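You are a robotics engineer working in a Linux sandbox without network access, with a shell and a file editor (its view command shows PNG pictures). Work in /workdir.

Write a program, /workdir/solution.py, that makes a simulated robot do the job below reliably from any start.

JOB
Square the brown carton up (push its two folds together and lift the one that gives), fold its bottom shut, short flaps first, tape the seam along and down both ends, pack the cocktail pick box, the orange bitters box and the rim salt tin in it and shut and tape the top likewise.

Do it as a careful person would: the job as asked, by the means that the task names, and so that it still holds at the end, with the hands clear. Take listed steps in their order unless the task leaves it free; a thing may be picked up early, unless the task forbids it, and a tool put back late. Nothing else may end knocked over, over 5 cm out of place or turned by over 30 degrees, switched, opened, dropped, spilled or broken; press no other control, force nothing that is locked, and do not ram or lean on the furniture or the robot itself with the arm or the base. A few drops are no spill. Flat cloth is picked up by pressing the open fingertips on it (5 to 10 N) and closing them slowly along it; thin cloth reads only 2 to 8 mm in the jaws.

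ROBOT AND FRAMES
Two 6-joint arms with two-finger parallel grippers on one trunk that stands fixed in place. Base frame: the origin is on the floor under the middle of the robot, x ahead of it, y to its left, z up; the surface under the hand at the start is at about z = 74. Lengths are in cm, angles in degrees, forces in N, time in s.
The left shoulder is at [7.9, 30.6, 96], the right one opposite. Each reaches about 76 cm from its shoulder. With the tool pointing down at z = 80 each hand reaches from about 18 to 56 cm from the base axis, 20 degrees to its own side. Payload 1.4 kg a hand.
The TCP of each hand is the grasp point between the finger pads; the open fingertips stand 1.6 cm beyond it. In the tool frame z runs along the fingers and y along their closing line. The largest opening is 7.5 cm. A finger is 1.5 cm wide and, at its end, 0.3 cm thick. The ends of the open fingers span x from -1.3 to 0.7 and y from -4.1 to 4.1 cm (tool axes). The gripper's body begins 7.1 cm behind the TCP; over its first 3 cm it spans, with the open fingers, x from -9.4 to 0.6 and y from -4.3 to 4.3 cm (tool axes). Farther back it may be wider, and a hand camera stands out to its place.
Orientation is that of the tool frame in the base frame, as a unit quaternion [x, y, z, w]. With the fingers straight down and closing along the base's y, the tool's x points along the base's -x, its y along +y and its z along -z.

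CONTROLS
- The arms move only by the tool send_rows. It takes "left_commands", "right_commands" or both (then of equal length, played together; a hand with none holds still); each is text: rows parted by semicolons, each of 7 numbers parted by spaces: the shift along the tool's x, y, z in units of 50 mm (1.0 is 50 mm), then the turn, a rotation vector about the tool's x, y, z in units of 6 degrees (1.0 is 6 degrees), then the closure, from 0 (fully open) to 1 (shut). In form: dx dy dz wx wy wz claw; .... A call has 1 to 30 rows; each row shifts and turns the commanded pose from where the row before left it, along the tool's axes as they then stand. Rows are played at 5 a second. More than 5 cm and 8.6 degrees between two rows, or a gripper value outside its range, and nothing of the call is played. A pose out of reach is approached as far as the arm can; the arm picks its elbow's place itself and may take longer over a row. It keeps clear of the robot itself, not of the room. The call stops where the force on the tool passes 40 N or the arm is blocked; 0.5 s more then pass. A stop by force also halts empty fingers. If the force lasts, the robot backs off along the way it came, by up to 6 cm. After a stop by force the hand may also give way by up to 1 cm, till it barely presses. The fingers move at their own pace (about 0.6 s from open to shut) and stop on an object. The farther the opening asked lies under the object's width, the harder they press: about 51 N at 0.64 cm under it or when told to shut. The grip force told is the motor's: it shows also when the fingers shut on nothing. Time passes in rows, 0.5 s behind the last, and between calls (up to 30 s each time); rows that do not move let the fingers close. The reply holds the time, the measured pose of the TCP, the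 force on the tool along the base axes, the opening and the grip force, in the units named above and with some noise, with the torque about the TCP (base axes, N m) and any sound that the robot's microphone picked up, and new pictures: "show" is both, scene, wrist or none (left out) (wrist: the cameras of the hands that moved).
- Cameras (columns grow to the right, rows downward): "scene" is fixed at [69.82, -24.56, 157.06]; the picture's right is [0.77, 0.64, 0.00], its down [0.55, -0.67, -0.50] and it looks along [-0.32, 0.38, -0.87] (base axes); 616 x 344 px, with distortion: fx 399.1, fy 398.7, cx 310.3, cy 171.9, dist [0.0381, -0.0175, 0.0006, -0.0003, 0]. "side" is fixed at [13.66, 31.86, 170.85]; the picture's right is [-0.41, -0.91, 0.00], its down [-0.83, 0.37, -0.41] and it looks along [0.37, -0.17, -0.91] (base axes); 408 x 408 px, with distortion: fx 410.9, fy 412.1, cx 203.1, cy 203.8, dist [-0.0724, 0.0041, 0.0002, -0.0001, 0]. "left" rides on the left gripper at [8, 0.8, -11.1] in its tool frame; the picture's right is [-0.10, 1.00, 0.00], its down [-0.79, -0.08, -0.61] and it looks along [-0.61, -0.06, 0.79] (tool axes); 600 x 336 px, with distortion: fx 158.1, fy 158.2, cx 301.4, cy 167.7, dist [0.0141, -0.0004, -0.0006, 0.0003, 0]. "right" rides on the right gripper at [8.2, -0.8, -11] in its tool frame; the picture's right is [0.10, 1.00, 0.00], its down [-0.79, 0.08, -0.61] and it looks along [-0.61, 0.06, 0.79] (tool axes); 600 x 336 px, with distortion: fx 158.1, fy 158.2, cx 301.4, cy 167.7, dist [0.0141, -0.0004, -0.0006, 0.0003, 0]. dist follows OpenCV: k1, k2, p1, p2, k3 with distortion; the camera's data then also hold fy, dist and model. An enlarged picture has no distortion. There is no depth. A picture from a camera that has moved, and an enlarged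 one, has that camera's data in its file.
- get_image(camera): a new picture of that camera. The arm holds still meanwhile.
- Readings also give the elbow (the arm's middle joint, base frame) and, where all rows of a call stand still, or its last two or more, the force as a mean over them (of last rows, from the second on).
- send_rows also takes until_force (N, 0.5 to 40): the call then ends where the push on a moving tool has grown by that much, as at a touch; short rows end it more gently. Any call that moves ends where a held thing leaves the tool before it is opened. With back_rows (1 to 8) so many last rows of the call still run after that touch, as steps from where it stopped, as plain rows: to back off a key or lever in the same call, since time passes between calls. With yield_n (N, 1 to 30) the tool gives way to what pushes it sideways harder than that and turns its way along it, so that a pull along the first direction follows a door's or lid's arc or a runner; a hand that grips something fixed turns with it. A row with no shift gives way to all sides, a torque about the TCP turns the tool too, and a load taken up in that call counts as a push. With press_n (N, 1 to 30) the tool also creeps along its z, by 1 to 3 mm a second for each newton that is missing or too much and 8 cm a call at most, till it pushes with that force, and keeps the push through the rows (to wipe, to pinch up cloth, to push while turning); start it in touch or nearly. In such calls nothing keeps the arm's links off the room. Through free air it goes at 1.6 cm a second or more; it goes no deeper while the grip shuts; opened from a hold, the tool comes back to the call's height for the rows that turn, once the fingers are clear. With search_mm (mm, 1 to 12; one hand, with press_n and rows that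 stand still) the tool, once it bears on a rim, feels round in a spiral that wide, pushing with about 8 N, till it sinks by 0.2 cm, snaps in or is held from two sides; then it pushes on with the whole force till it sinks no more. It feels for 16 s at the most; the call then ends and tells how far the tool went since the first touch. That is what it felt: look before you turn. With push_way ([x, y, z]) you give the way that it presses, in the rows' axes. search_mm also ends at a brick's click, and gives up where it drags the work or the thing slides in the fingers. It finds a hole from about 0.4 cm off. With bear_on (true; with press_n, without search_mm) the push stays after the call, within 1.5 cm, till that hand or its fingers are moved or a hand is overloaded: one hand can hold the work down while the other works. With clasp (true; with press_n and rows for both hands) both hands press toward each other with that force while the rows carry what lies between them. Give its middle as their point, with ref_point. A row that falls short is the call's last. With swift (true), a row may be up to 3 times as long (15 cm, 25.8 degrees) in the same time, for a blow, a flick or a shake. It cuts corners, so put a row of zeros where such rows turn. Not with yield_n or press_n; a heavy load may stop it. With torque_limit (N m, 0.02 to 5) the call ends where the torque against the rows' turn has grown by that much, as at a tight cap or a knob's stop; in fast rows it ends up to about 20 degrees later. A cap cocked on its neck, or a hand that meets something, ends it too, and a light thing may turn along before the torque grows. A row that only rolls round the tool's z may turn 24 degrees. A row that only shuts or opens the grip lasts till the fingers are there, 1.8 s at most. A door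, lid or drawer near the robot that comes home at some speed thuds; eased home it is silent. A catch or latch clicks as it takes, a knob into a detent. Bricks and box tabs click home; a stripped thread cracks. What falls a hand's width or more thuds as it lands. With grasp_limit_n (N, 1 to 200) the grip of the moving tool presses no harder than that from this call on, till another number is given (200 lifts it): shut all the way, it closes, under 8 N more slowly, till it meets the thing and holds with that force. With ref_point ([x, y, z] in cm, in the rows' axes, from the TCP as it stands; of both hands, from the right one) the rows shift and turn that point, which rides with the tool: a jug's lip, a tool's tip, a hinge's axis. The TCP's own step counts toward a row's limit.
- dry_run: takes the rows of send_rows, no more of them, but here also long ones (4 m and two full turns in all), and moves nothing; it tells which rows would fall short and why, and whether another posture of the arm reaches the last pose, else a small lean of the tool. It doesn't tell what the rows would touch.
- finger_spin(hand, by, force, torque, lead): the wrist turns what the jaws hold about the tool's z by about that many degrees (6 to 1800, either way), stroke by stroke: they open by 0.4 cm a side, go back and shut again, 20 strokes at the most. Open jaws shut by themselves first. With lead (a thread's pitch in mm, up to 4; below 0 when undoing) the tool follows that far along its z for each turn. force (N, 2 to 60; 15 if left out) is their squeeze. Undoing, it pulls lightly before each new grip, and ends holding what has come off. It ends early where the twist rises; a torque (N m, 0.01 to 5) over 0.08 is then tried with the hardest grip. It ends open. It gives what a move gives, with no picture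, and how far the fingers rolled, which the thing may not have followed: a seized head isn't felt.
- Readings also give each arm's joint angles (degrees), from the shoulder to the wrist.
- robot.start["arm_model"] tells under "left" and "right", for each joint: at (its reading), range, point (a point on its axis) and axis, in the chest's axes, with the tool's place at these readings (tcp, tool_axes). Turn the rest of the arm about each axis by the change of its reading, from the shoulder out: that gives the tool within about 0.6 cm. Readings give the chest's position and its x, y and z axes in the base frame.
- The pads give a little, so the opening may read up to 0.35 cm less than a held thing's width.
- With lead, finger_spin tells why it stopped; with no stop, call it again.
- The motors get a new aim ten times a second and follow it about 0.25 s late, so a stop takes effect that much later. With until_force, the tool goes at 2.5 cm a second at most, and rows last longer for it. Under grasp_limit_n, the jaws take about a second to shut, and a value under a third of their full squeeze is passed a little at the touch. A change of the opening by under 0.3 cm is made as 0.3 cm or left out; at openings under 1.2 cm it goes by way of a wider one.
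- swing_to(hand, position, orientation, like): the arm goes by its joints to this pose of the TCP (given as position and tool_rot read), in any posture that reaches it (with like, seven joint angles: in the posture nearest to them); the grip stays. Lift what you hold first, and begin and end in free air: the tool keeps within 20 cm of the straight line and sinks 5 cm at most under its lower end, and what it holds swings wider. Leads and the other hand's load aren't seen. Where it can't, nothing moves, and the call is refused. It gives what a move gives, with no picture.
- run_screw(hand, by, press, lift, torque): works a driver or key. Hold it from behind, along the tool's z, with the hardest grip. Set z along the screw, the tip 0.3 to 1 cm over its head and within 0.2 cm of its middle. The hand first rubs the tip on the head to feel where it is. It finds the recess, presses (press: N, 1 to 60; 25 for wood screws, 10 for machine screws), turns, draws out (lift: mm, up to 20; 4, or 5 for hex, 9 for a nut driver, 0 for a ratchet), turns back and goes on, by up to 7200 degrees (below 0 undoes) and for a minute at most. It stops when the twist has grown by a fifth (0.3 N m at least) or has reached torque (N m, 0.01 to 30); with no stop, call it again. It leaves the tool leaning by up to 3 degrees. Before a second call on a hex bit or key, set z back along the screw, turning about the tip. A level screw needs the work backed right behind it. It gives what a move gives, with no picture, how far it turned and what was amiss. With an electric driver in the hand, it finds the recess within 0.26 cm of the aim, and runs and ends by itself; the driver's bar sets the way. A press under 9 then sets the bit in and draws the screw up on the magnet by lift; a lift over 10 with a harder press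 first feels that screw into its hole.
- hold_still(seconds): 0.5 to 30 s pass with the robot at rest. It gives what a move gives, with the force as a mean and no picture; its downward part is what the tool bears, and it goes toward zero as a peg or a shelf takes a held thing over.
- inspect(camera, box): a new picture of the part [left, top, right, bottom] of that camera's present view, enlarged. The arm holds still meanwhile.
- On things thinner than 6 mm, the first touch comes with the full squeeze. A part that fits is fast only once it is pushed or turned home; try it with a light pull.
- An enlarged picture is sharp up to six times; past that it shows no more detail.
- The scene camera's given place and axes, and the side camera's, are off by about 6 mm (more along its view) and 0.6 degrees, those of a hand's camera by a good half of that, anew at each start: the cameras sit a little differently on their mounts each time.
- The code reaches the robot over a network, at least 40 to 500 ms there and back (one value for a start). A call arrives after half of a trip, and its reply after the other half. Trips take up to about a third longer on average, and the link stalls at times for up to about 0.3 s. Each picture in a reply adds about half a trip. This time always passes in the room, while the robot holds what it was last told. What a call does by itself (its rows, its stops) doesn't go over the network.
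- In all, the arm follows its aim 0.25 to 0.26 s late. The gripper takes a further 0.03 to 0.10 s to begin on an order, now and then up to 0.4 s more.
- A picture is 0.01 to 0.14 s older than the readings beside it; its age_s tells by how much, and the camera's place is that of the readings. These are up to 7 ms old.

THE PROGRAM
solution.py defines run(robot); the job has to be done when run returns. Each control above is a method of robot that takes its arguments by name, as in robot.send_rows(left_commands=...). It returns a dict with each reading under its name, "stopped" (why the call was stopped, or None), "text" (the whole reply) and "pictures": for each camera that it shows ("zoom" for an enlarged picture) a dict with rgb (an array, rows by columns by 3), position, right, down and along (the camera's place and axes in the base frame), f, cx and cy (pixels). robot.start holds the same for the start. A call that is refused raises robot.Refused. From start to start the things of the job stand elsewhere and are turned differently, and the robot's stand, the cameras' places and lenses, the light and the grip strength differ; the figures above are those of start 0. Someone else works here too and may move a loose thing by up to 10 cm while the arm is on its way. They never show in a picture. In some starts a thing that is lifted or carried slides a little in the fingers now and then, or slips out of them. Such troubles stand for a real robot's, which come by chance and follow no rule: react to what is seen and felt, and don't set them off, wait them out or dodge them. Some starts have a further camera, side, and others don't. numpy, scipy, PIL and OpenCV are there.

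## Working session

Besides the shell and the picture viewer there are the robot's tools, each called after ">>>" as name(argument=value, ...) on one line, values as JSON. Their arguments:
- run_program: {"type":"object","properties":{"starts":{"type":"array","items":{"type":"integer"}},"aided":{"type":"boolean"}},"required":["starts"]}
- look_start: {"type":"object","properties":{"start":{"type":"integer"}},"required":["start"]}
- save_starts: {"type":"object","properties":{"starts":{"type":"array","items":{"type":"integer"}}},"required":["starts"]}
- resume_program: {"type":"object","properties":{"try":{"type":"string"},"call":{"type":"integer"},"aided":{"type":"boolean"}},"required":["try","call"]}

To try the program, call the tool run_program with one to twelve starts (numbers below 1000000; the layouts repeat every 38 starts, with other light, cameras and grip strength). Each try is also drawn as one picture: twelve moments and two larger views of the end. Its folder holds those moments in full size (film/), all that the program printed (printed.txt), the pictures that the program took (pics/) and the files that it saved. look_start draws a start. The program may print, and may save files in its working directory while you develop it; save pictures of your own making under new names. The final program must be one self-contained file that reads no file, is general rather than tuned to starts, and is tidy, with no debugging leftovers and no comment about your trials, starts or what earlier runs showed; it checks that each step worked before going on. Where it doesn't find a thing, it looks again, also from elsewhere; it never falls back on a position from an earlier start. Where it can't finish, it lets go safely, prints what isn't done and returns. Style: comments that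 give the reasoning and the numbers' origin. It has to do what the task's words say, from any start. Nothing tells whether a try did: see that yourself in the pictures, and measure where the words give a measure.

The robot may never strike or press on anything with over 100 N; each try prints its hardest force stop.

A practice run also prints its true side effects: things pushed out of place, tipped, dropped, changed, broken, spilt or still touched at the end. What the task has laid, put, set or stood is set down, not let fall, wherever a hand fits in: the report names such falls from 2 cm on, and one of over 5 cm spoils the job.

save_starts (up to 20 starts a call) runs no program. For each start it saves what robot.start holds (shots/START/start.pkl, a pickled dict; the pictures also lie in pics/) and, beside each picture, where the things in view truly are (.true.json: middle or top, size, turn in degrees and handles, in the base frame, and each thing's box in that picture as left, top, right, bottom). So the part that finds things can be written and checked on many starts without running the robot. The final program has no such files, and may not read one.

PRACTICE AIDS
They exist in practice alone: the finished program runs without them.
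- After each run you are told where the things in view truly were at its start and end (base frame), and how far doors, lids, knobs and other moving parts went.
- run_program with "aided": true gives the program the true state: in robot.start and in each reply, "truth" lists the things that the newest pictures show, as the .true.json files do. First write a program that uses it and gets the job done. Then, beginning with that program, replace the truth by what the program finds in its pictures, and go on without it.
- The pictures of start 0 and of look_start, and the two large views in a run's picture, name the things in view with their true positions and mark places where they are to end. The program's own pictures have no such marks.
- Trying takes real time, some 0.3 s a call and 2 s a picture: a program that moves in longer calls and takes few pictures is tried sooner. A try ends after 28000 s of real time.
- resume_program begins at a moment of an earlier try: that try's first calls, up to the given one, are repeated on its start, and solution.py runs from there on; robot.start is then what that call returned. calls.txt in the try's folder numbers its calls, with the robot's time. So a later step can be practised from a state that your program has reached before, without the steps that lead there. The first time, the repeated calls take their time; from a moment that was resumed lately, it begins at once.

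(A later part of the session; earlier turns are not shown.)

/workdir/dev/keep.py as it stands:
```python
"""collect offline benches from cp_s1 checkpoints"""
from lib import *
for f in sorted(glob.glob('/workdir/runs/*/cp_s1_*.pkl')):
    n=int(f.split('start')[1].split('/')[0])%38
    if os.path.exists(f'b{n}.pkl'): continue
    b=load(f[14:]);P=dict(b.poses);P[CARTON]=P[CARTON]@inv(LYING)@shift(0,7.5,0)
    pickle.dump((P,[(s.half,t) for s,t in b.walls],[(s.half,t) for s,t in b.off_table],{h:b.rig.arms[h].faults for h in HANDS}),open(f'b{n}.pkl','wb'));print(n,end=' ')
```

>>> run_program(starts=[32,33,34,36,37,26,30,19], aided=true)

```text
start 32: the program ran to its end; ended at 1010 s after 472 calls; force stops 0; side effects: none; picture: runs/078_start32/film.png
truly, at the start (base frame, cm): brown carton middle [36.8, -3.7, 74.2], turned -87.0 degrees; cocktail pick box middle [39.1, 22.5, 76.0], turned -72.0 degrees; brown carton inside top [32.3, -3.9, 81.8], turned -87.0 degrees; orange bitters box middle [47.7, 25.3, 76.9], turned -72.0 degrees; rim salt tin middle [30.3, 19.6, 76.8], turned -72.0 degrees; red tape gun middle [37.0, -38.6, 77.8], turned -3.0 degrees; gift board middle [38.7, 22.3, 74.4], turned -72.0 degrees; tape gun board middle [37.4, -39.0, 74.4], turned -93.0 degrees; brown carton back wall middle [37.5, -18.6, 75.1], turned to 178.0 degrees (shut 90.0, open 0.0); brown carton back top flap middle [46.4, -18.2, 75.1], turned to 0.0 degrees (shut 90.0, open 0.0); brown carton back bottom flap middle [28.6, -19.0, 75.1], turned to 0.0 degrees (shut 90.0, open 0.0); brown carton left wall middle [36.6, -0.6, 74.8], turned to 2.0 degrees (shut 90.0, open 0.0); brown carton left bottom flap middle [28.2, -1.0, 74.8], turned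 to 0.0 degrees (shut 90.0, open 0.0); brown carton left top flap middle [45.1, -0.2, 74.8], turned to 0.0 degrees (shut 90.0, open 0.0); brown carton front top flap middle [45.7, -3.2, 74.2], turned to 0.0 degrees (shut 90.0, open 0.0); brown carton front bottom flap middle [27.9, -4.1, 74.2], turned to 0.0 degrees (shut 90.0, open 0.0)
truly, at the end (base frame, cm): brown carton middle [49.3, 3.2, 79.2], turned -43.0 degrees; cocktail pick box middle [49.1, -2.4, 75.8], turned 137.0 degrees; brown carton inside top [44.1, -2.4, 74.8], turned -43.0 degrees; orange bitters box middle [47.7, 25.3, 76.9], turned -72.0 degrees; rim salt tin middle [30.3, 19.6, 76.8], turned -72.0 degrees; brown carton back top flap middle [39.3, -8.4, 88.1], turned to 0.4 degrees (shut 90.0, open 0.0); brown carton left top flap middle [36.5, 4.6, 87.7], turned to 0.0 degrees (shut 90.0, open 0.0); brown carton back wall middle [39.3, -8.5, 79.2], turned to 92.4 degrees (shut 90.0, open 0.0); brown carton right top flap middle [52.1, -9.9, 87.7], turned to -0.0 degrees (shut 90.0, open 0.0); brown carton left wall middle [36.5, 4.6, 79.2], turned to 87.6 degrees (shut 90.0, open 0.0); gift board middle [38.7, 22.3, 74.4], turned -72.0 degrees; brown carton front top flap middle [49.3, 3.1, 88.1], turned to 1.1 degrees (shut 90.0, open 0.0); brown carton back bottom flap middle [41.9, -5.7, 74.2], turned to 90.3 degrees (shut 90.0, open 0.0); red tape gun middle [38.2, -38.6, 77.8], turned 43.0 degrees; brown carton right wall middle [52.1, -9.9, 79.2], turned to 87.6 degrees (shut 90.0, open 0.0); brown carton left bottom flap middle [39.4, 2.2, 74.6], turned to 90.4 degrees (shut 90.0, open 0.0)
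truly, parts that move: brown carton back wall turns from 90 (shut) to 0 (open) degrees: 178 at the start, 45 to 178 on the way, 92.4 at the end; brown carton back top flap turns from 90 (shut) to 0 (open) degrees: 0 at the start, -2.3 to 3.9 on the way, 0.4 at the end; brown carton back bottom flap turns from 90 (shut) to 0 (open) degrees: 0 at the start, 0 to 90.4 on the way, 90.3 at the end; brown carton left wall turns from 90 (shut) to 0 (open) degrees: 2 at the start, 2 to 135 on the way, 87.6 at the end; brown carton left bottom flap turns from 90 (shut) to 0 (open) degrees: 0 at the start, 0 to 155.4 on the way, 90.4 at the end; brown carton left top flap turns from 90 (shut) to 0 (open) degrees: 0 at the start, 0 to 0 on the way, 0 at the end; brown carton front top flap turns from 90 (shut) to 0 (open) degrees: 0 at the start, -0.5 to 3.7 on the way, 1.1 at the end; brown carton front bottom flap turns from 90 (shut) to 0 (open) degrees: 0 at the start, -5.3 to 90.4 on the way, 90.3 at the end

start 33: the program ran to its end; ended at 1410 s after 730 calls; force stops 0; side effects: none; picture: runs/078_start33/film.png
truly, at the start (base frame, cm): brown carton middle [39.8, 17.3, 74.2], turned -90.0 degrees; cocktail pick box middle [46.8, 40.7, 76.0], turned 95.0 degrees; brown carton inside top [35.3, 17.3, 81.8], turned -90.0 degrees; orange bitters box middle [37.9, 40.0, 76.9], turned 95.0 degrees; rim salt tin middle [56.1, 41.5, 76.8], turned 95.0 degrees; brown carton back bottom flap middle [30.9, 2.3, 75.1], turned to 0.0 degrees (shut 90.0, open 0.0); brown carton back wall middle [39.8, 2.3, 75.1], turned to 178.0 degrees (shut 90.0, open 0.0); brown carton right wall middle [39.8, -0.7, 74.4], turned to 2.0 degrees (shut 90.0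, open 0.0); brown carton front bottom flap middle [30.9, 17.3, 74.2], turned to 0.0 degrees (shut 90.0, open 0.0); brown carton left bottom flap middle [31.3, 20.3, 74.8], turned to 0.0 degrees (shut 90.0, open 0.0); brown carton left wall middle [39.8, 20.3, 74.8], turned to 2.0 degrees (shut 90.0, open 0.0); brown carton back top flap middle [48.7, 2.3, 75.1], turned to 0.0 degrees (shut 90.0, open 0.0); brown carton right top flap middle [48.3, -0.7, 74.4], turned to -0.0 degrees (shut 90.0, open 0.0); gift board middle [47.3, 40.8, 74.4], turned 95.0 degrees; brown carton front top flap middle [48.7, 17.3, 74.2], turned to 0.0 degrees (shut 90.0, open 0.0); brown carton left top flap middle [48.3, 20.3, 74.8], turned to 0.0 degrees (shut 90.0, open 0.0)
truly, at the end (base frame, cm): brown carton middle [42.2, 1.8, 79.2], turned 162.0 degrees; brown carton right top flap middle [37.7, 11.4, 83.9], turned to 90.0 degrees (shut 90.0, open 0.0); brown carton right wall middle [34.0, 12.5, 79.2], turned to 87.4 degrees (shut 90.0, open 0.0); brown carton back top flap middle [45.1, 13.0, 84.3], turned to 90.3 degrees (shut 90.0, open 0.0); brown carton front top flap middle [43.3, 5.4, 84.3], turned to 90.2 degrees (shut 90.0, open 0.0); brown carton back wall middle [46.2, 16.6, 79.2], turned to 92.6 degrees (shut 90.0, open 0.0); brown carton left top flap middle [50.7, 6.9, 83.9], turned to 90.3 degrees (shut 90.0, open 0.0); red tape gun middle [42.9, -23.7, 77.8], turned 0.0 degrees; tape gun board middle [42.8, -24.2, 74.4], turned -90.0 degrees; brown carton left wall middle [54.4, 5.9, 79.2], turned to 87.4 degrees (shut 90.0, open 0.0); gift board middle [47.3, 40.8, 74.4], turned 95.0 degrees
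truly, parts that move: brown carton back bottom flap turns from 90 (shut) to 0 (open) degrees: 0 at the start, 0 to 90.4 on the way, 90 at the end; brown carton back wall turns from 90 (shut) to 0 (open) degrees: 178 at the start, 45 to 178 on the way, 92.6 at the end; brown carton right wall turns from 90 (shut) to 0 (open) degrees: 2 at the start, 2 to 135 on the way, 87.4 at the end; brown carton front bottom flap turns from 90 (shut) to 0 (open) degrees: 0 at the start, 0 to 90.4 on the way, 90 at the end; brown carton left bottom flap turns from 90 (shut) to 0 (open) degrees: 0 at the start, 0 to 150.4 on the way, 89.7 at the end; brown carton left wall turns from 90 (shut) to 0 (open) degrees: 2 at the start, 2 to 135 on the way, 87.4 at the end; brown carton back top flap turns from 90 (shut) to 0 (open) degrees: 0 at the start, 0 to 90.4 on the way, 90.3 at the end; brown carton right top flap turns from 90 (shut) to 0 (open) degrees: -0 at the start, -0 to 126.4 on the way, 90 at the end

start 34: the program ran to its end; ended at 800 s after 437 calls; force stops 0; side effects: none; picture: runs/078_start34/film.png
truly, at the start (base frame, cm): brown carton middle [46.2, 13.0, 74.2], turned -80.0 degrees; cocktail pick box middle [46.3, 47.6, 76.0], turned -76.0 degrees; brown carton inside top [41.8, 12.3, 81.8], turned -80.0 degrees; orange bitters box middle [55.1, 49.7, 76.9], turned -76.0 degrees; rim salt tin middle [37.3, 45.5, 76.8], turned -76.0 degrees; brown carton back bottom flap middle [40.0, -3.3, 75.1], turned to 0.0 degrees (shut 90.0, open 0.0); brown carton front bottom flap middle [37.4, 11.5, 74.2], turned to 0.0 degrees (shut 90.0, open 0.0); brown carton left bottom flap middle [37.3, 14.5, 74.8], turned to 0.0 degrees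 (shut 90.0, open 0.0); brown carton right bottom flap middle [40.9, -6.2, 74.4], turned to -0.0 degrees (shut 90.0, open 0.0); gift board middle [45.9, 47.5, 74.4], turned -76.0 degrees; brown carton back wall middle [48.7, -1.7, 75.1], turned to 178.0 degrees (shut 90.0, open 0.0); brown carton left wall middle [45.6, 16.0, 74.8], turned to 2.0 degrees (shut 90.0, open 0.0); brown carton right wall middle [49.3, -4.7, 74.4], turned to 2.0 degrees (shut 90.0, open 0.0); brown carton back top flap middle [57.5, -0.2, 75.1], turned to 0.0 degrees (shut 90.0, open 0.0); brown carton front top flap middle [54.9, 14.6, 74.2], turned to 0.0 degrees (shut 90.0, open 0.0); brown carton left top flap middle [54.0, 17.5, 74.8], turned to 0.0 degrees (shut 90.0, open 0.0)
truly, at the end (base frame, cm): brown carton middle [48.7, 5.7, 79.2], turned -95.0 degrees; cocktail pick box middle [44.4, 2.4, 75.8], turned 86.0 degrees; brown carton inside top [41.0, 6.3, 74.8], turned -95.0 degrees; orange bitters box middle [55.1, 49.7, 76.9], turned -76.0 degrees; rim salt tin middle [37.3, 45.5, 76.8], turned -76.0 degrees; brown carton back top flap middle [33.3, 6.3, 88.1], turned to 0.0 degrees (shut 90.0, open 0.0); brown carton left top flap middle [41.8, 16.7, 87.7], turned to 0.0 degrees (shut 90.0, open 0.0); brown carton right top flap middle [40.1, -4.6, 87.7], turned to -0.0 degrees (shut 90.0, open 0.0); brown carton back wall middle [33.3, 6.3, 79.2], turned to 92.6 degrees (shut 90.0, open 0.0); brown carton left wall middle [41.8, 16.7, 79.2], turned to 87.4 degrees (shut 90.0, open 0.0); brown carton front top flap middle [48.6, 5.7, 88.1], turned to 1.2 degrees (shut 90.0, open 0.0); brown carton right wall middle [40.1, -4.6, 79.2], turned to 87.4 degrees (shut 90.0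, open 0.0); brown carton back bottom flap middle [37.1, 6.0, 74.2], turned to 90.2 degrees (shut 90.0, open 0.0); brown carton left bottom flap middle [41.7, 12.9, 74.6], turned to 89.9 degrees (shut 90.0, open 0.0); brown carton right bottom flap middle [40.3, -0.8, 74.6], turned to 89.9 degrees (shut 90.0, open 0.0); brown carton front bottom flap middle [44.9, 6.0, 74.2], turned to 90.2 degrees (shut 90.0, open 0.0)
truly, parts that move: brown carton back bottom flap turns from 90 (shut) to 0 (open) degrees: 0 at the start, 0 to 90.4 on the way, 90.2 at the end; brown carton front bottom flap turns from 90 (shut) to 0 (open) degrees: 0 at the start, -5.2 to 90.4 on the way, 90.2 at the end; brown carton left bottom flap turns from 90 (shut) to 0 (open) degrees: 0 at the start, 0 to 153.7 on the way, 89.9 at the end; brown carton right bottom flap turns from 90 (shut) to 0 (open) degrees: -0 at the start, -0 to 151.6 on the way, 89.9 at the end; brown carton back wall turns from 90 (shut) to 0 (open) degrees: 178 at the start, 45 to 178 on the way, 92.6 at the end; brown carton left wall turns from 90 (shut) to 0 (open) degrees: 2 at the start, 2 to 135 on the way, 87.4 at the end; brown carton right wall turns from 90 (shut) to 0 (open) degrees: 2 at the start, 2 to 135 on the way, 87.4 at the end; brown carton back top flap turns from 90 (shut) to 0 (open) degrees: 0 at the start, -0.2 to 11.2 on the way, 0 at the end

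start 36: the program ran to its end; ended at 1416 s after 733 calls; force stops 0; side effects: none; picture: runs/078_start36/film.png
truly, at the start (base frame, cm): brown carton middle [40.5, 10.0, 74.2], turned -93.0 degrees; cocktail pick box middle [59.5, 37.2, 76.0], turned 57.0 degrees; brown carton inside top [36.0, 10.2, 81.8], turned -93.0 degrees; orange bitters box middle [51.9, 42.0, 76.9], turned 57.0 degrees; rim salt tin middle [67.3, 32.2, 76.8], turned 57.0 degrees; brown carton back bottom flap middle [30.8, -4.5, 75.1], turned to 0.0 degrees (shut 90.0, open 0.0); brown carton front bottom flap middle [31.6, 10.5, 74.2], turned to 0.0 degrees (shut 90.0, open 0.0); brown carton right bottom flap middle [31.0, -7.5, 74.4], turned to -0.0 degrees (shut 90.0, open 0.0); brown carton left bottom flap middle [32.2, 13.5, 74.8], turned to 0.0 degrees (shut 90.0, open 0.0); brown carton back wall middle [39.6, -5.0, 75.1], turned to 178.0 degrees (shut 90.0, open 0.0); brown carton right wall middle [39.4, -8.0, 74.4], turned to 2.0 degrees (shut 90.0, open 0.0); brown carton left wall middle [40.7, 13.0, 74.8], turned to 2.0 degrees (shut 90.0, open 0.0); brown carton back top flap middle [48.5, -5.5, 75.1], turned to 0.0 degrees (shut 90.0, open 0.0); brown carton front top flap middle [49.4, 9.5, 74.2], turned to 0.0 degrees (shut 90.0, open 0.0); brown carton right top flap middle [47.9, -8.5, 74.4], turned to -0.0 degrees (shut 90.0, open 0.0); brown carton left top flap middle [49.1, 12.5, 74.8], turned to 0.0 degrees (shut 90.0, open 0.0)
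truly, at the end (base frame, cm): brown carton middle [45.2, 19.6, 79.2], turned -13.0 degrees; brown carton left top flap middle [37.2, 13.7, 83.9], turned to 90.1 degrees (shut 90.0, open 0.0); brown carton left wall middle [33.5, 14.4, 79.2], turned to 87.5 degrees (shut 90.0, open 0.0); brown carton front top flap middle [44.4, 15.9, 84.3], turned to 90.4 degrees (shut 90.0, open 0.0); brown carton back top flap middle [43.4, 8.2, 84.3], turned to 90.3 degrees (shut 90.0, open 0.0); brown carton left bottom flap middle [37.2, 13.7, 74.5], turned to 89.7 degrees (shut 90.0, open 0.0); brown carton right top flap middle [50.6, 10.4, 83.9], turned to 90.4 degrees (shut 90.0, open 0.0); brown carton back wall middle [42.5, 4.5, 79.2], turned to 92.5 degrees (shut 90.0, open 0.0); brown carton right wall middle [54.3, 9.7, 79.2], turned to 87.5 degrees (shut 90.0, open 0.0); red tape gun middle [45.9, -33.4, 77.8], turned 2.0 degrees; tape gun board middle [46.5, -33.8, 74.4], turned -88.0 degrees
truly, parts that move: brown carton back bottom flap turns from 90 (shut) to 0 (open) degrees: 0 at the start, 0 to 90.4 on the way, 90 at the end; brown carton front bottom flap turns from 90 (shut) to 0 (open) degrees: 0 at the start, 0 to 90.4 on the way, 90 at the end; brown carton right bottom flap turns from 90 (shut) to 0 (open) degrees: -0 at the start, -0 to 154.4 on the way, 89.7 at the end; brown carton left bottom flap turns from 90 (shut) to 0 (open) degrees: 0 at the start, 0 to 153.4 on the way, 89.7 at the end; brown carton back wall turns from 90 (shut) to 0 (open) degrees: 178 at the start, 45 to 178 on the way, 92.5 at the end; brown carton right wall turns from 90 (shut) to 0 (open) degrees: 2 at the start, 2 to 135 on the way, 87.5 at the end; brown carton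 left wall turns from 90 (shut) to 0 (open) degrees: 2 at the start, 2 to 135 on the way, 87.5 at the end; brown carton back top flap turns from 90 (shut) to 0 (open) degrees: 0 at the start, -3.7 to 90.3 on the way, 90.3 at the end

start 37: the program ran to its end; ended at 937 s after 472 calls; force stops 0; side effects: none; picture: runs/078_start37/film.png
truly, at the start (base frame, cm): brown carton middle [40.3, 11.5, 74.2], turned -85.0 degrees; cocktail pick box middle [54.3, 41.6, 76.0], turned -30.0 degrees; brown carton inside top [35.8, 11.1, 81.8], turned -85.0 degrees; orange bitters box middle [58.8, 49.4, 76.9], turned -30.0 degrees; rim salt tin middle [49.6, 33.6, 76.8], turned -30.0 degrees; brown carton back bottom flap middle [32.7, -4.2, 75.1], turned to 0.0 degrees (shut 90.0, open 0.0); brown carton back wall middle [41.5, -3.5, 75.1], turned to 178.0 degrees (shut 90.0, open 0.0); brown carton front bottom flap middle [31.4, 10.7, 74.2], turned to 0.0 degrees (shut 90.0, open 0.0); brown carton left bottom flap middle [31.5, 13.8, 74.8], turned to 0.0 degrees (shut 90.0, open 0.0); brown carton left wall middle [40.0, 14.5, 74.8], turned to 2.0 degrees (shut 90.0, open 0.0); brown carton back top flap middle [50.4, -2.7, 75.1], turned to 0.0 degrees (shut 90.0, open 0.0); brown carton front top flap middle [49.1, 12.2, 74.2], turned to 0.0 degrees (shut 90.0, open 0.0); brown carton left top flap middle [48.5, 15.2, 74.8], turned to 0.0 degrees (shut 90.0, open 0.0); gift board middle [54.0, 41.2, 74.4], turned -30.0 degrees; red tape gun middle [43.5, -30.8, 77.8], turned -15.0 degrees; tape gun board middle [43.8, -31.2, 74.4], turned -105.0 degrees
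truly, at the end (base frame, cm): brown carton middle [48.6, 13.0, 79.2], turned -87.0 degrees; cocktail pick box middle [44.5, 9.2, 75.8], turned 93.0 degrees; brown carton inside top [40.9, 12.7, 74.8], turned -87.0 degrees; orange bitters box middle [58.8, 49.4, 76.9], turned -30.0 degrees; rim salt tin middle [49.6, 33.6, 76.8], turned -30.0 degrees; brown carton left top flap middle [40.4, 23.0, 87.7], turned to -0.0 degrees (shut 90.0, open 0.0); brown carton back top flap middle [33.4, 11.7, 88.1], turned to 1.2 degrees (shut 90.0, open 0.0); brown carton right top flap middle [41.4, 1.7, 87.7], turned to 0.0 degrees (shut 90.0, open 0.0); brown carton left wall middle [40.4, 23.0, 79.2], turned to 87.4 degrees (shut 90.0, open 0.0); brown carton front top flap middle [48.5, 13.0, 88.1], turned to 1.0 degrees (shut 90.0, open 0.0); brown carton back wall middle [33.3, 11.7, 79.2], turned to 92.6 degrees (shut 90.0, open 0.0); brown carton left bottom flap middle [40.8, 19.2, 74.6], turned to 90.0 degrees (shut 90.0, open 0.0); brown carton right wall middle [41.4, 1.7, 79.2], turned to 87.4 degrees (shut 90.0, open 0.0); brown carton back bottom flap middle [37.1, 11.9, 74.2], turned to 90.3 degrees (shut 90.0, open 0.0); brown carton front bottom flap middle [44.8, 12.9, 74.2], turned to 90.2 degrees (shut 90.0, open 0.0); brown carton right bottom flap middle [41.1, 5.5, 74.6], turned to 90.0 degrees (shut 90.0, open 0.0)
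truly, parts that move: brown carton back bottom flap turns from 90 (shut) to 0 (open) degrees: 0 at the start, 0 to 90.4 on the way, 90.3 at the end; brown carton back wall turns from 90 (shut) to 0 (open) degrees: 178 at the start, 45 to 178 on the way, 92.6 at the end; brown carton front bottom flap turns from 90 (shut) to 0 (open) degrees: 0 at the start, 0 to 90.4 on the way, 90.2 at the end; brown carton left bottom flap turns from 90 (shut) to 0 (open) degrees: 0 at the start, 0 to 153 on the way, 90 at the end; brown carton left wall turns from 90 (shut) to 0 (open) degrees: 2 at the start, 2 to 135 on the way, 87.4 at the end; brown carton back top flap turns from 90 (shut) to 0 (open) degrees: 0 at the start, 0 to 1.5 on the way, 1.2 at the end; brown carton front top flap turns from 90 (shut) to 0 (open) degrees: 0 at the start, 0 to 6.4 on the way, 1 at the end; brown carton left top flap turns from 90 (shut) to 0 (open) degrees: 0 at the start, 0 to 0 on the way, -0 at the end

start 26: the program ran to its end; ended at 1355 s after 681 calls; force stops 0; side effects: none; picture: runs/078_start26/film.png
truly, at the start (base frame, cm): brown carton middle [29.8, 12.3, 74.2], turned -90.0 degrees; cocktail pick box middle [27.4, 47.6, 76.0], turned 37.0 degrees; brown carton inside top [25.3, 12.3, 81.8], turned -90.0 degrees; orange bitters box middle [22.0, 54.8, 76.9], turned 37.0 degrees; rim salt tin middle [33.0, 40.2, 76.8], turned 37.0 degrees; brown carton back wall middle [29.8, -2.7, 75.1], turned to 178.0 degrees (shut 90.0, open 0.0); brown carton back bottom flap middle [20.9, -2.7, 75.1], turned to 0.0 degrees (shut 90.0, open 0.0); gift board middle [27.7, 47.2, 74.4], turned 37.0 degrees; brown carton front bottom flap middle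 [20.9, 12.3, 74.2], turned to 0.0 degrees (shut 90.0, open 0.0); brown carton back top flap middle [38.7, -2.7, 75.1], turned to 0.0 degrees (shut 90.0, open 0.0); brown carton left wall middle [29.8, 15.3, 74.8], turned to 2.0 degrees (shut 90.0, open 0.0); brown carton left bottom flap middle [21.3, 15.3, 74.8], turned to 0.0 degrees (shut 90.0, open 0.0); brown carton front top flap middle [38.7, 12.3, 74.2], turned to 0.0 degrees (shut 90.0, open 0.0); brown carton left top flap middle [38.3, 15.3, 74.8], turned to 0.0 degrees (shut 90.0, open 0.0); red tape gun middle [32.3, -28.9, 77.8], turned 0.0 degrees; tape gun board middle [32.8, -29.2, 74.4], turned -90.0 degrees
truly, at the end (base frame, cm): brown carton middle [46.5, 7.1, 79.2], turned -35.0 degrees; brown carton left top flap middle [36.9, 4.6, 83.9], turned to 90.0 degrees (shut 90.0, open 0.0); brown carton left wall middle [33.6, 6.7, 79.2], turned to 87.4 degrees (shut 90.0, open 0.0); brown carton back top flap middle [40.5, -2.8, 84.3], turned to 90.2 degrees (shut 90.0, open 0.0); brown carton back wall middle [38.3, -5.9, 79.2], turned to 92.6 degrees (shut 90.0, open 0.0); brown carton front top flap middle [44.4, 3.9, 84.3], turned to 90.3 degrees (shut 90.0, open 0.0); red tape gun middle [31.9, -28.6, 77.8], turned 0.0 degrees; brown carton right top flap middle [48.0, -3.5, 83.9], turned to 90.1 degrees (shut 90.0, open 0.0); tape gun board middle [32.8, -29.2, 74.4], turned -90.0 degrees; brown carton right wall middle [51.2, -5.6, 79.2], turned to 87.4 degrees (shut 90.0, open 0.0); gift board middle [27.7, 47.2, 74.4], turned 37.0 degrees
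truly, parts that move: brown carton back wall turns from 90 (shut) to 0 (open) degrees: 178 at the start, 45 to 178 on the way, 92.6 at the end; brown carton back bottom flap turns from 90 (shut) to 0 (open) degrees: 0 at the start, -7.2 to 90.4 on the way, 90 at the end; brown carton front bottom flap turns from 90 (shut) to 0 (open) degrees: 0 at the start, 0 to 90.4 on the way, 90 at the end; brown carton back top flap turns from 90 (shut) to 0 (open) degrees: 0 at the start, -4.8 to 90.3 on the way, 90.2 at the end; brown carton left wall turns from 90 (shut) to 0 (open) degrees: 2 at the start, 2 to 135 on the way, 87.4 at the end; brown carton left bottom flap turns from 90 (shut) to 0 (open) degrees: 0 at the start, 0 to 152.4 on the way, 89.7 at the end; brown carton front top flap turns from 90 (shut) to 0 (open) degrees: 0 at the start, -0.6 to 90.5 on the way, 90.3 at the end; brown carton left top flap turns from 90 (shut) to 0 (open) degrees: 0 at the start, 0 to 119.4 on the way, 90 at the end

start 30: the program ran to its end; ended at 2018 s after 905 calls; force stops 5, the hardest at 52 N; side effects: none; picture: runs/078_start30/film.png
truly, at the start (base frame, cm): cocktail pick box middle [51.8, 38.7, 76.0], turned -137.0 degrees; brown carton inside top [40.4, 9.8, 81.8], turned -93.0 degrees; orange bitters box middle [57.9, 32.2, 76.9], turned -137.0 degrees; rim salt tin middle [45.4, 45.5, 76.8], turned -137.0 degrees; brown carton back bottom flap middle [35.2, -5.0, 75.1], turned to 0.0 degrees (shut 90.0, open 0.0); brown carton right bottom flap middle [35.4, -8.0, 74.4], turned to -0.0 degrees (shut 90.0, open 0.0); brown carton front bottom flap middle [35.9, 10.0, 74.2], turned to 0.0 degrees (shut 90.0, open 0.0); brown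 carton left bottom flap middle [36.5, 13.0, 74.8], turned to 0.0 degrees (shut 90.0, open 0.0); brown carton back wall middle [44.1, -5.4, 75.1], turned to 178.0 degrees (shut 90.0, open 0.0); brown carton right wall middle [43.9, -8.4, 74.4], turned to 2.0 degrees (shut 90.0, open 0.0); brown carton left wall middle [45.0, 12.6, 74.8], turned to 2.0 degrees (shut 90.0, open 0.0); brown carton back top flap middle [52.9, -5.8, 75.1], turned to 0.0 degrees (shut 90.0, open 0.0); brown carton right top flap middle [52.4, -8.8, 74.4], turned to -0.0 degrees (shut 90.0, open 0.0); brown carton front top flap middle [53.7, 9.1, 74.2], turned to 0.0 degrees (shut 90.0, open 0.0); brown carton left top flap middle [53.4, 12.2, 74.8], turned to 0.0 degrees (shut 90.0, open 0.0); gift board middle [51.4, 39.1, 74.4], turned -137.0 degrees
truly, at the end (base frame, cm): brown carton middle [45.7, 16.3, 79.2], turned -12.0 degrees; brown carton left top flap middle [37.8, 10.2, 83.9], turned to 90.0 degrees (shut 90.0, open 0.0); brown carton front top flap middle [45.0, 12.5, 84.3], turned to 90.3 degrees (shut 90.0, open 0.0); brown carton left wall middle [34.0, 10.8, 79.2], turned to 87.5 degrees (shut 90.0, open 0.0); brown carton back top flap middle [44.1, 4.8, 84.3], turned to 90.2 degrees (shut 90.0, open 0.0); brown carton right top flap middle [51.2, 7.1, 83.9], turned to 90.3 degrees (shut 90.0, open 0.0); brown carton back wall middle [43.3, 1.1, 79.2], turned to 92.5 degrees (shut 90.0, open 0.0); brown carton right wall middle [55.0, 6.5, 79.2], turned to 87.5 degrees (shut 90.0, open 0.0); gift board middle [51.4, 39.1, 74.4], turned -137.0 degrees; tape gun board middle [48.7, -28.8, 74.4], turned -100.0 degrees; red tape gun middle [49.7, -28.6, 77.8], turned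 -10.0 degrees
truly, parts that move: brown carton back bottom flap turns from 90 (shut) to 0 (open) degrees: 0 at the start, -14.7 to 90.4 on the way, 90 at the end; brown carton right bottom flap turns from 90 (shut) to 0 (open) degrees: -0 at the start, -0.9 to 151.8 on the way, 89.7 at the end; brown carton front bottom flap turns from 90 (shut) to 0 (open) degrees: 0 at the start, -8.4 to 90.4 on the way, 90 at the end; brown carton left bottom flap turns from 90 (shut) to 0 (open) degrees: 0 at the start, 0 to 153 on the way, 89.7 at the end; brown carton back wall turns from 90 (shut) to 0 (open) degrees: 178 at the start, 45 to 178 on the way, 92.5 at the end; brown carton right wall turns from 90 (shut) to 0 (open) degrees: 2 at the start, 2 to 135 on the way, 87.5 at the end; brown carton left wall turns from 90 (shut) to 0 (open) degrees: 2 at the start, 2 to 135 on the way, 87.5 at the end; brown carton back top flap turns from 90 (shut) to 0 (open) degrees: 0 at the start, -5.4 to 90.3 on the way, 90.2 at the end

start 19: the program ran to its end; ended at 1266 s after 591 calls; force stops 1, the hardest at 43 N; side effects: none; picture: runs/078_start19/film.png
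truly, at the start (base frame, cm): brown carton middle [45.0, 10.5, 74.2], turned -66.0 degrees; cocktail pick box middle [51.6, 47.6, 76.0], turned -18.0 degrees; brown carton inside top [40.9, 8.7, 81.8], turned -66.0 degrees; orange bitters box middle [54.5, 56.1, 76.9], turned -18.0 degrees; rim salt tin middle [48.7, 38.7, 76.8], turned -18.0 degrees; brown carton left bottom flap middle [36.0, 9.8, 74.8], turned to 0.0 degrees (shut 90.0, open 0.0); brown carton front bottom flap middle [36.9, 6.9, 74.2], turned to 0.0 degrees (shut 90.0, open 0.0); brown carton back bottom flap middle [43.1, -6.8, 75.1], turned to 0.0 degrees (shut 90.0, open 0.0); gift board middle [51.5, 47.1, 74.4], turned -18.0 degrees; brown carton left wall middle [43.8, 13.3, 74.8], turned to 2.0 degrees (shut 90.0, open 0.0); brown carton right bottom flap middle [44.7, -9.4, 74.4], turned to -0.0 degrees (shut 90.0, open 0.0); brown carton back wall middle [51.2, -3.1, 75.1], turned to 178.0 degrees (shut 90.0, open 0.0); brown carton left top flap middle [51.5, 16.8, 74.8], turned to 0.0 degrees (shut 90.0, open 0.0); brown carton right wall middle [52.5, -5.9, 74.4], turned to 2.0 degrees (shut 90.0, open 0.0); brown carton front top flap middle [53.1, 14.2, 74.2], turned to 0.0 degrees (shut 90.0, open 0.0); brown carton back top flap middle [59.3, 0.5, 75.1], turned to 0.0 degrees (shut 90.0, open 0.0)
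truly, at the end (base frame, cm): brown carton middle [33.8, 3.7, 79.2], turned 79.0 degrees; cocktail pick box middle [44.2, -2.2, 75.8], turned 79.0 degrees; brown carton inside top [41.4, 2.3, 74.8], turned 79.0 degrees; orange bitters box middle [54.6, 57.6, 76.9], turned -17.0 degrees; rim salt tin middle [49.2, 40.1, 76.8], turned -17.0 degrees; brown carton front top flap middle [33.8, 3.7, 88.1], turned to -0.2 degrees (shut 90.0, open 0.0); brown carton left top flap middle [39.5, -7.9, 87.7], turned to 0.2 degrees (shut 90.0, open 0.0); brown carton right top flap middle [43.4, 13.1, 87.7], turned to 0.0 degrees (shut 90.0, open 0.0); brown carton left wall middle [39.5, -7.9, 79.2], turned to 87.4 degrees (shut 90.0, open 0.0); brown carton right wall middle [43.4, 13.1, 79.2], turned to 87.4 degrees (shut 90.0, open 0.0); brown carton back top flap middle [49.0, 1.5, 88.1], turned to 0.9 degrees (shut 90.0, open 0.0); brown carton front bottom flap middle [37.6, 3.0, 74.2], turned to 90.3 degrees (shut 90.0, open 0.0); brown carton right bottom flap middle [42.8, 9.3, 74.6], turned to 90.0 degrees (shut 90.0, open 0.0); brown carton left bottom flap middle [40.0, -4.1, 74.6], turned to 90.0 degrees (shut 90.0, open 0.0); brown carton back wall middle [49.0, 1.5, 79.2], turned to 92.6 degrees (shut 90.0, open 0.0); brown carton back bottom flap middle [45.3, 2.2, 74.2], turned to 90.2 degrees (shut 90.0, open 0.0)
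truly, parts that move: brown carton left bottom flap turns from 90 (shut) to 0 (open) degrees: 0 at the start, -1 to 153.5 on the way, 90 at the end; brown carton front bottom flap turns from 90 (shut) to 0 (open) degrees: 0 at the start, 0 to 90.4 on the way, 90.3 at the end; brown carton back bottom flap turns from 90 (shut) to 0 (open) degrees: 0 at the start, -1.7 to 90.4 on the way, 90.2 at the end; brown carton left wall turns from 90 (shut) to 0 (open) degrees: 2 at the start, 2 to 135 on the way, 87.4 at the end; brown carton right bottom flap turns from 90 (shut) to 0 (open) degrees: -0 at the start, -0.2 to 152.5 on the way, 90 at the end; brown carton back wall turns from 90 (shut) to 0 (open) degrees: 178 at the start, 45 to 178 on the way, 92.6 at the end; brown carton left top flap turns from 90 (shut) to 0 (open) degrees: 0 at the start, 0 to 1.3 on the way, 0.2 at the end; brown carton right wall turns from 90 (shut) to 0 (open) degrees: 2 at the start, 2 to 135 on the way, 87.4 at the end
```

```bash
cd /workdir/dev; python3 keep.py; ./S 078 150 6; cat /tmp/d0.txt /tmp/d1.txt | grep -i "trouble\|error" | cut -c1-420; cat /tmp/d0.txt /tmp/d1.txt | awk '{printf "%s:%s ", $1, $NF}'
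```

```text
32 33 34 36 37 078_start19: s0@0 s1@65 s2@223 s3@373 s4@458 s5@503 s6@567  1439s cpu 59
90 MISHAP Trouble('the carton does not look as it should') look:1367 < open_out:1736 < square_up:1744
110 BLOCKED stopped in row 20 (right hand): the force on the tool passed its limit at 43 N (the readings are from after the stop); the commanded pose 
143 MISHAP Trouble('the carton does not look as it should') look:1367 < open_out:1736 < square_up:1744
173 MISHAP Trouble('the carton does not look as it should') look:1367 < open_out:1736 < square_up:1744
573 MISHAP Trouble('the hands cannot get at the orange bitters box') reach_for:1975 < transfer:2052 < within_reach:2082 < lower_in:2288 < put_in:2312
579 fetch orange bitters box -1 0.20 False
078_start26: s0@0 s1@64 s2@87 s3@207 s4@308 s5@370 s6@412 s7@455 s8@480 s9@593 s10@656  1657s cpu 69
675 DONE 1689s
078_start30: s0@0 s1@66 s2@111 s3@434 s4@516 s5@560 s6@619 s7@662 s8@687 s9@788 s10@880  2226s cpu 106
80 BLOCKED stopped in row 19 (left hand): the force on the tool passed its limit at 40 N (the readings are from after the stop); the commanded pose is
156 MISHAP Trouble('the carton does not look as it should') look:1367 < fold_down:1883 < <genexpr>:1891 < fold_pair:1891 < fold_shut:1900
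180 BLOCKED stopped in row 2 (left hand): the force on the tool passed its limit at 52 N (the readings are from after the stop); the commanded pose is
221 BLOCKED stopped in row 3 (left hand): the force on the tool passed its limit at 49 N (the readings are from after the stop); the commanded pose is
246 BLOCKED stopped in row 2 (left hand): the force on the tool passed its limit at 48 N (the readings are from after the stop); the commanded pose is
289 BLOCKED stopped in row 2 (left hand): the force on the tool passed its limit at 42 N (the readings are from after the stop); the commanded pose is
078_start32: s0@0 s1@65 s2@129 s3@248 s4@345 s5@374 s6@452  1078s cpu 49
402 MISHAP Trouble('the hands cannot get at the cocktail pick box') reach_for:1975 < lower_in:2289 < put_in:2312
452 fetch orange bitters box -1 0.20 False
452 MISHAP Trouble('the hands cannot get at the orange bitters box') reach_for:1975 < lower_in:2289 < put_in:2312
458 fetch orange bitters box -1 0.20 False
458 MISHAP Trouble('the hands cannot get at the orange bitters box') reach_for:1975 < lower_in:2289 < put_in:2312
464 fetch orange bitters box -1 0.20 False
078_start33: s0@0 s1@65 s2@109 s3@244 s4@328 s5@372 s6@416 s7@462 s8@493 s9@592 s10@705  1722s cpu 54
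427 MISHAP Blocked('stopped in row 11 (left hand): the held thing left the tool; the commanded pose is now the measured one') drive:806 < move:787 < g
644 [False, False] [-1.4 -0.4 -0. ]
724 DONE 1751s
078_start34: s0@0 s1@65 s2@109 s3@245 s4@327 s5@372 s6@420  949s cpu 37
420 fetch orange bitters box -1 0.20 False
420 MISHAP Trouble('the hands cannot get at the orange bitters box') reach_for:1975 < lower_in:2289 < put_in:2312
425 fetch orange bitters box -1 0.20 False
425 MISHAP Trouble('the hands cannot get at the orange bitters box') reach_for:1975 < lower_in:2289 < put_in:2312
429 fetch orange bitters box -1 0.20 False
429 MISHAP Trouble('the hands cannot get at the orange bitters box') reach_for:1975 < lower_in:2289 < put_in:2312
078_start36: s0@0 s1@66 s2@91 s3@213 s4@314 s5@376 s6@439 s7@464 s8@508 s9@610 s10@687  1640s cpu 52
697 MISHAP Blocked('stopped in row 8 (right hand): the held thing left the tool; the commanded pose is now the measured one') drive:806 < move:787 < t
728 DONE 1694s
078_start37: s0@0 s1@63 s2@86 s3@204 s4@317 s5@363 s6@450  1071s cpu 42
408 MISHAP Blocked('stopped in row 6 (left hand): the held thing left the tool; the commanded pose is now the measured one') drive:806 < move:787 < go
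450 fetch orange bitters box -1 0.20 False
450 MISHAP Trouble('the hands cannot get at the orange bitters box') reach_for:1975 < lower_in:2289 < put_in:2312
456 fetch orange bitters box -1 0.20 False
456 MISHAP Trouble('the hands cannot get at the orange bitters box') reach_for:1975 < lower_in:2289 < put_in:2312
461 fetch orange bitters box -1 0.20 False
16 slide -1 1 34.65 23.1 81.85 34.4 23.4 81.85 -2.0|slide 1|<1 1s>|pos -1 .69 29. 24. -10 10|<2 4s>|fetch gun -1 .62 -8. -6. . 45.0|pos -1 .20 False|TROUBLE'THE HANDS CANNOT GET AT THE CARTON TO TAPE IT' 10s
24 <1 0s>|pos -1 .69 41. 9. 8 18|<2 4s>|fetch gun -1 .97 . . . -45.0|pos -1 .70 41. 9. 78 8|pos -1 .98 44. 9. 73 43|<3 9s>|pos -1 .89 44. 9. 63 73|<4 11s>|pos -1 .65 47. 9. 3 63|<5 17s>|fetch orange bitters box -1 .20 False|TROUBLE'THE HANDS CANNOT GET AT THE ORANGE BITTERS BOX' 17s
31 slide .25 1 35.45 -4.26 81.85 36.2 -5.4 81.85 -2.0|slide 1|<1 1s>|TROUBLE'THE RIGHT ARM FINDS NO FREE WAY' 8s
3 slide -1.59 1 29.46 -2.98 81.85 32.6 -23.4  81.85 4.0|slide 1|<1 2s>|<2 4s>|fetch gun -1 1 . . . 15.0|pos -1 1 41. -15. 51 -9|<3 10s>|<4 10s>|fetch cocktail pick box -1 .56  2 -18  -.9 .0|<5 13s>|fetch orange bitters box -1 .44 -6 -16  -.9 .0|<6 16s>|<7 17s>|<8 19s>|pos -1 .57 44. -3. -19 51|TROUBLE'THE LEFT ARM FINDS NO FREE WAY' 26s
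9 slide -1.79 .20 2.96 -21.38 81.85 False|TROUBLE'THE HANDS CANNOT GET AT THE CARTON TO SQUARE' 3s
17 slide -1.63 1 3.33 -4.55 81.85 3.8 -5.4 81.85 -2.0|slide 1|<1 1s>|<2 5s>|fetch gun -1 1 . . . 3.0|pos -1 .20 False|TROUBLE'THE HANDS CANNOT GET AT THE CARTON TO TAPE IT' 15s
28 slide -1 .98 32.67 -31.49 81.85 34.4 -3.6  81.85 5.0|slide .78|<1 2s>|pos -1 1 35. -24. -24 -4|pos -1 .69 35. -27. -84 -24|pos -1 .69 35. -27. -84 -54|pos .35 1 35. -27. -94 -84|<2 11s>|fetch gun -1 1 . . . 3.0|pos -1 .20 False|TROUBLE'THE HANDS CANNOT GET AT THE CARTON TO TAPE IT' 17s
35 slide -1.79 .20 21.8 -24.06 81.85 False|TROUBLE'THE HANDS CANNOT GET AT THE CARTON TO SQUARE' 3s
0:22s 2:22s 4:35s 6:39s 8:22s 10:36s 12:37s 14:37s 16:10s 18:78s 20:37s 22:53s 24:17s 27:35s 29:59s right:1.9} 31:8s 1:23s left:{} 3:26s 5:29s 7:22s 9:3s 11:37s 13:80s 15:38s 17:15s 19:33s 21:26s 23:28s 26:51s 28:17s 30:43s 35:3s 
```

```bash
cd /workdir/dev; cp -r ../src src_078; for s in 19:65:225 30:66:260; do IFS=: read n a b <<< $s; echo == $n; ./G 078_start$n 400 | awk -v a=$a -v b=$b '$1+0>=a && $1+0<=b' | grep -v follow | sed -E 's/ t [-0-9]+ [-0-9]+ [-0-9]+ [-0-9]+$//; s/\[(( ?[-0-9.]+){1,9})[-0-9. ]{40,}\]/[\1..]/; s/y None t None //' | cut -c1-135 | head -60; done
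```

```text
== 19
65 cocktail pick box 0.63
65 rim salt tin 0.57
65 orange bitters box 0.62
65 tape gun 0.64
65 == s1 square the carton up 144s cpu 10
65 square it up 1.00 
72 look [9.9] [ 0. -0.] 2.13 [] 0.4 |C 45.0 10.5 74.2 y -66.0 t 0 W 2 b 0 0 0 0
80 felt left -0.05 [-4.0, 5.0, 12.1]
80 felt right -0.10 [-2.4, -2.2, 6.3]
82 |C 45.3 10.5 74.4 y -67.0 t 1 W 38 b 0 0 0 0
85 |C 44.6 7.8 93.8 y -81.0 t 39 W 30 b 0 0 0 0
86 heard thud
90 look [ 0. 1. 0.5 1.2 0.7 1.1 1.3 1.6 1.7..] [-2.2 6.7] 52.83 [] 5.5 |C 44.5 15.1 77.7 y -73.0 t 20 W 32 b -1 0 1 0
90 MISHAP Trouble('the carton does not look as it should') look:1367 < open_out:1736 < square_up:1744
96 look [8.8] [-3.7 5.9] 14.71 [] 0.4 |C 43.1 16.7 74.2 y -79.0 t 0 W 15 b -1 0 1 0
96 square it up 1.00 
103 look [8.8] [ 0. -0.] 15.05 [] 0.4 |C 43.1 16.7 74.2 y -79.0 t 0 W 15 b -1 0 1 0
108 felt left 0.01 [-4.7, 3.3, 9.8]
109 |C 42.3 15.8 74.4 y -76.0 t 2 W 24 b -1 1 2 0
110 BLOCKED stopped in row 20 (right hand): the force on the tool passed its limit at 43 N (the readings are from after the stop); the 
113 mend left [ 0.4 0. -0.3] [ 1.6 -0.6 0.6]
115 mend right [0.3 0. 0.4] [-1.7 -1.3 0.2]
120 look [8.7 1.1 8.2 2.8 7.6] [-0.1 0.8] 13.30 [] 0.5 |C 42.5 17.4 74.2 y -75.0 t 0 W 14 b -1 0 1 0
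120 square it up 0.95 
123 mend right [-0.2 0.3 -0.1] [ 0.7 -0. -0.8]
128 look [8.6] [ 0. -0.] 13.76 [] 0.4 |C 42.5 17.4 74.2 y -75.0 t 0 W 14 b -1 0 1 0
134 felt left -0.01 [-5.6, 5.3, 11.4]
135 |C 41.0 19.6 74.2 y -76.0 t 0 W 22 b -1 0 1 0
138 |C 41.1 22.5 79.2 y -78.0 t 29 W 13 b -1 0 1 0
143 look [ 1.3 1.6 0.8 0.8 0.8 0. 1.2 1.9 0.9..] [-0.7 4.6] 39.92 [] 4.9 |C 42.1 21.2 78.3 y -76.0 t 23 W 16 b -1 0 - 0
143 MISHAP Trouble('the carton does not look as it should') look:1367 < open_out:1736 < square_up:1744
149 look [8.8] [-5.1 3.7] 3.41 [] 0.5 |C W 4 b -1 0 1 0
149 square it up 0.54 
156 look [9.1] [0. 0.] 3.57 [] 0.5 |C 39.5 21.6 74.2 y -91.0 t 0 W 4 b -1 0 1 0
163 felt left 0.05 [-4.2, 2.6, 7.2]
163 felt right -0.19 [-4.1, -3.7, 8.0]
165 |C 39.2 20.5 76.0 y -87.0 t 10 W 27 b -1 0 1 0
168 |C 39.6 24.3 80.9 y -89.0 t 40 W 24 b -1 0 1 0
173 look [ 0. -0.5 -0.5 2.1 1. 1.7 1.3 1.2 1...] [0.3 4.9] 47.95 [] 5.6 |C 40.0 25.0 79.3 y -93.0 t 29 W 19 b -1 0 1 0
173 MISHAP Trouble('the carton does not look as it should') look:1367 < open_out:1736 < square_up:1744
179 look [8.5] [-2.8 3.3] 4.07 [] 0.6 |C W 4 b 0 0 1 0
179 slide -1 0.95 [36.3 17.7 81.8] (([38. , 14.4, 81.8]), (0.0))
179 slide it 1.00 
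185 look [8.1] [0. 0.] 4.27 [] 0.5 |C 38.1 24.8 74.2 y -101.0 t 0 W 4 b 0 0 1 0
198 look [7.8 7.4] [0.5 0.8] 2.11 [] 0.5 |C 40.2 22.3 74.2 y -100.0 t 0 W 2 b 0 0 1 0
198 square it up 0.54 
205 look [9.4] [-0. 0.1] 1.76 [] 0.6 |C 40.2 22.3 74.2 y -100.0 t 0 W 2 b 0 0 1 0
213 felt left 0.03 [-3.5, 3.3, 8.8]
213 felt right -0.23 [-5.5, -5.5, 9.5]
215 |C 40.3 22.2 74.4 y -99.0 t 1 W 37 b 0 0 1 0
218 |C 40.8 19.6 81.8 y -90.0 t 46 W 135 b 0 0 1 0
223 look [ 0.9 5.4 -0.5..] [4.5 8.3] 91.01 [] 1.4 |C 43.5 23.1 74.6 y -82.0 t 2 W 89 b 0 0 1 0
223 == s2 fold its bottom shut 551s cpu 34
223 position -1 1 (([44., 21.]), -12, 8)
223 carry it 1.00 
== 30
66 cocktail pick box 0.61
66 rim salt tin 0.53
66 orange bitters box 0.57
66 tape gun 0.71
66 == s1 square the carton up 152s cpu 11
66 square it up 1.00 
73 look [9.4] [0. 0.] 2.59 [] 0.4 |C 44.8 9.6 74.2 y -93.0 t 0 W 2 b 0 0 0 0
79 felt left 0.01 [-4.6, 3.4, 7.3]
79 felt right 0.02 [-6.9, -5.5, 11.7]
80 BLOCKED stopped in row 19 (left hand): the force on the tool passed its limit at 40 N (the readings are from after the stop); the co
82 mend left [ 0.1 0.5 -0.1] [ 2.2 0.6 -0.2]
84 mend right [-0. -0.8 -0.9] [-2.6 -1.7 0.5]
89 look [9.3 1.7 8.8 3.2 2.5] [-0.5 0.8] 1.99 [] 0.4 |C 44.3 10.3 74.2 y -93.0 t 0 W 2 b 0 0 0 0
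89 square it up 1.00 
90 mend left [-0.3 -0.1 -0.3] [-0.7 0. -0.4]
96 look [9.2] [-0. -0.] 2.54 [] 0.4 |C 44.3 10.3 74.2 y -93.0 t 0 W 2 b 0 0 - 0
101 felt left 0.03 [-2.4, 2.7, 7.1]
101 felt right 0.01 [-4.5, -5.3, 8.9]
103 |C 44.2 10.4 74.2 y -94.0 t 0 W 32 b 0 0 0 0
106 |C 44.3 8.1 81.9 y -93.0 t 47 W 135 b 0 0 0 0
111 look [1.1 7. 0.6 2.2 7. ] [-0.6 7.4] 89.89 [] 0.4 |C 43.4 10.3 74.2 y -92.0 t 0 W 90 b 0 0 0 0
111 == s2 fold its bottom shut 245s cpu 12
111 carry it 1.00 
112 mend left [0.4 0.1 0.2] [ 0.4 -0.1 0. ]
118 look [7.7] [-0. -0.] 89.46 [] 0.5 |C 43.4 10.3 74.2 y -92.0 t 0 W 90 b 0 0 0 0
119 |C 43.4 10.3 74.2 y -92.0 t 0 W 89 b 0 0 0 0
121 |C 32.4 11.2 89.5 y -94.0 t 100 W 87 b 0 0 0 0
127 look [8.6 0.7] [-2. 0.4] 79.38 [] 0.5 |C 33.8 12.1 86.6 y -90.0 t 90 W 79 b 0 0 0 0
127 fold it 0.66 
135 look [8.5] [0.1 0. ] 78.93 [] 0.5 |C 33.8 12.1 86.6 y -90.0 t 90 W 79 b 0 0 0 0
151 |C 29.9 12.3 86.6 y -53.0 t 90 W 57 b 0 2 0 -2
156 look [ 0. 0.5 0. 1.7 2.2 1.1 0. 3.1 0.5..] [-3.7 3.9] 76.89 [98.7] 4.4 |C 30.1 12.9 88.3 y -44.0 t 98 W 55 b 0 2 0 -1
156 MISHAP Trouble('the carton does not look as it should') look:1367 < fold_down:1883 < <genexpr>:1891 < fold_pair:1891 < fold_shut:19
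162 look [0. 8.3 2.2 8.4 1.8] [-4. 6.1] 65.99 [] 0.5 |C 29.6 14.4 86.6 y -51.0 t 90 W 66 b 1 2 0 -1
162 position 0.25 0.33 (([50., 15.]), 39, 39)
162 fold it 0.25 
170 look [8.2] [ 0.1 -0.1] 65.12 [] 0.3 |C 29.6 14.4 86.6 y -51.0 t 90 W 66 b 1 2 0 -1
180 BLOCKED stopped in row 2 (left hand): the force on the tool passed its limit at 52 N (the readings are from after the stop); the co
182 mend left [0.4 0.2 0.4] [-1.3 1.5 0.4]
188 look [ 1.2 -0. 1.2 7.2 1.5 1.7 1.1 7.2 5.4 7.2] [ 3.4 -4.1] 62.09 [3.4] 0.5 |C 34.4 7.5 86.6 y -28.0 t 90 W 62 b 2 -1 -1 1
188 position 0.34 1 (([47., 12.]), 62, 62)
188 carry it 1.00 
195 look [7.2] [ 0. -0.1] 62.03 [] 0.4 |C 34.4 7.5 86.6 y -28.0 t 90 W 62 b 2 -1 -1 1
196 |C 34.3 7.8 86.6 y -31.0 t 90 W 63 b 2 -1 -1 1
197 |C 40.2 6.9 88.5 y -34.0 t 92 W 64 b 2 -1 -1 1
203 look [7.2 1.6] [ 0.6 -0.3] 62.35 [] 0.5 |C 40.7 7.0 86.6 y -35.0 t 90 W 63 b 2 -1 -1 1
203 fold it 1.00 
212 look [6.8] [ 0.1 -0. ] 62.27 [] 0.4 |C 40.7 7.0 86.6 y -35.0 t 90 W 63 b 2 -1 -1 1
221 BLOCKED stopped in row 3 (left hand): the force on the tool passed its limit at 49 N (the readings are from after the stop); the co
223 mend left [ 0. -0.1 0.7] [1.1 1.4 0.2]
225 mend right [-0.1 -0.6 -0.8] [-2.7 1.1 -0.4]
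230 look [4.7 0.8 1.8 7.3 7.3 1.4 2.3 7.3 5.3 7.3] [-2.4 -3.9] 67.92 [2.4] 0.5 |C 40.7 0.9 86.6 y -18.0 t 90 W 68 b 2 -1 -1 1
230 position 0.25 0.33 (([47., 9.]), 32, 72)
230 fold it 0.25 
236 look [7.7] [-0. -0.] 67.76 [] 0.5 |C 40.7 0.9 86.6 y -18.0 t 90 W 68 b 2 -1 -1 1
246 BLOCKED stopped in row 2 (left hand): the force on the tool passed its limit at 48 N (the readings are from after the stop); the co
248 mend left [ 0.1 -0.2 0.7] [-0.9 0.8 -0.5]
254 look [ 1.3 -0.1 1.2 7. 0.8 0.8 1.8 7. 5. 6.2] [ 6.1 -1.1] 63.98 [3.2] 0.5 |C 50.0 -2.1 86.6 y 12.0 t 90 W 64 b 3 -1 -1 1
254 position -1 0.25 (([41., 18.]), -208, -258)
254 carry it 1.00 
```

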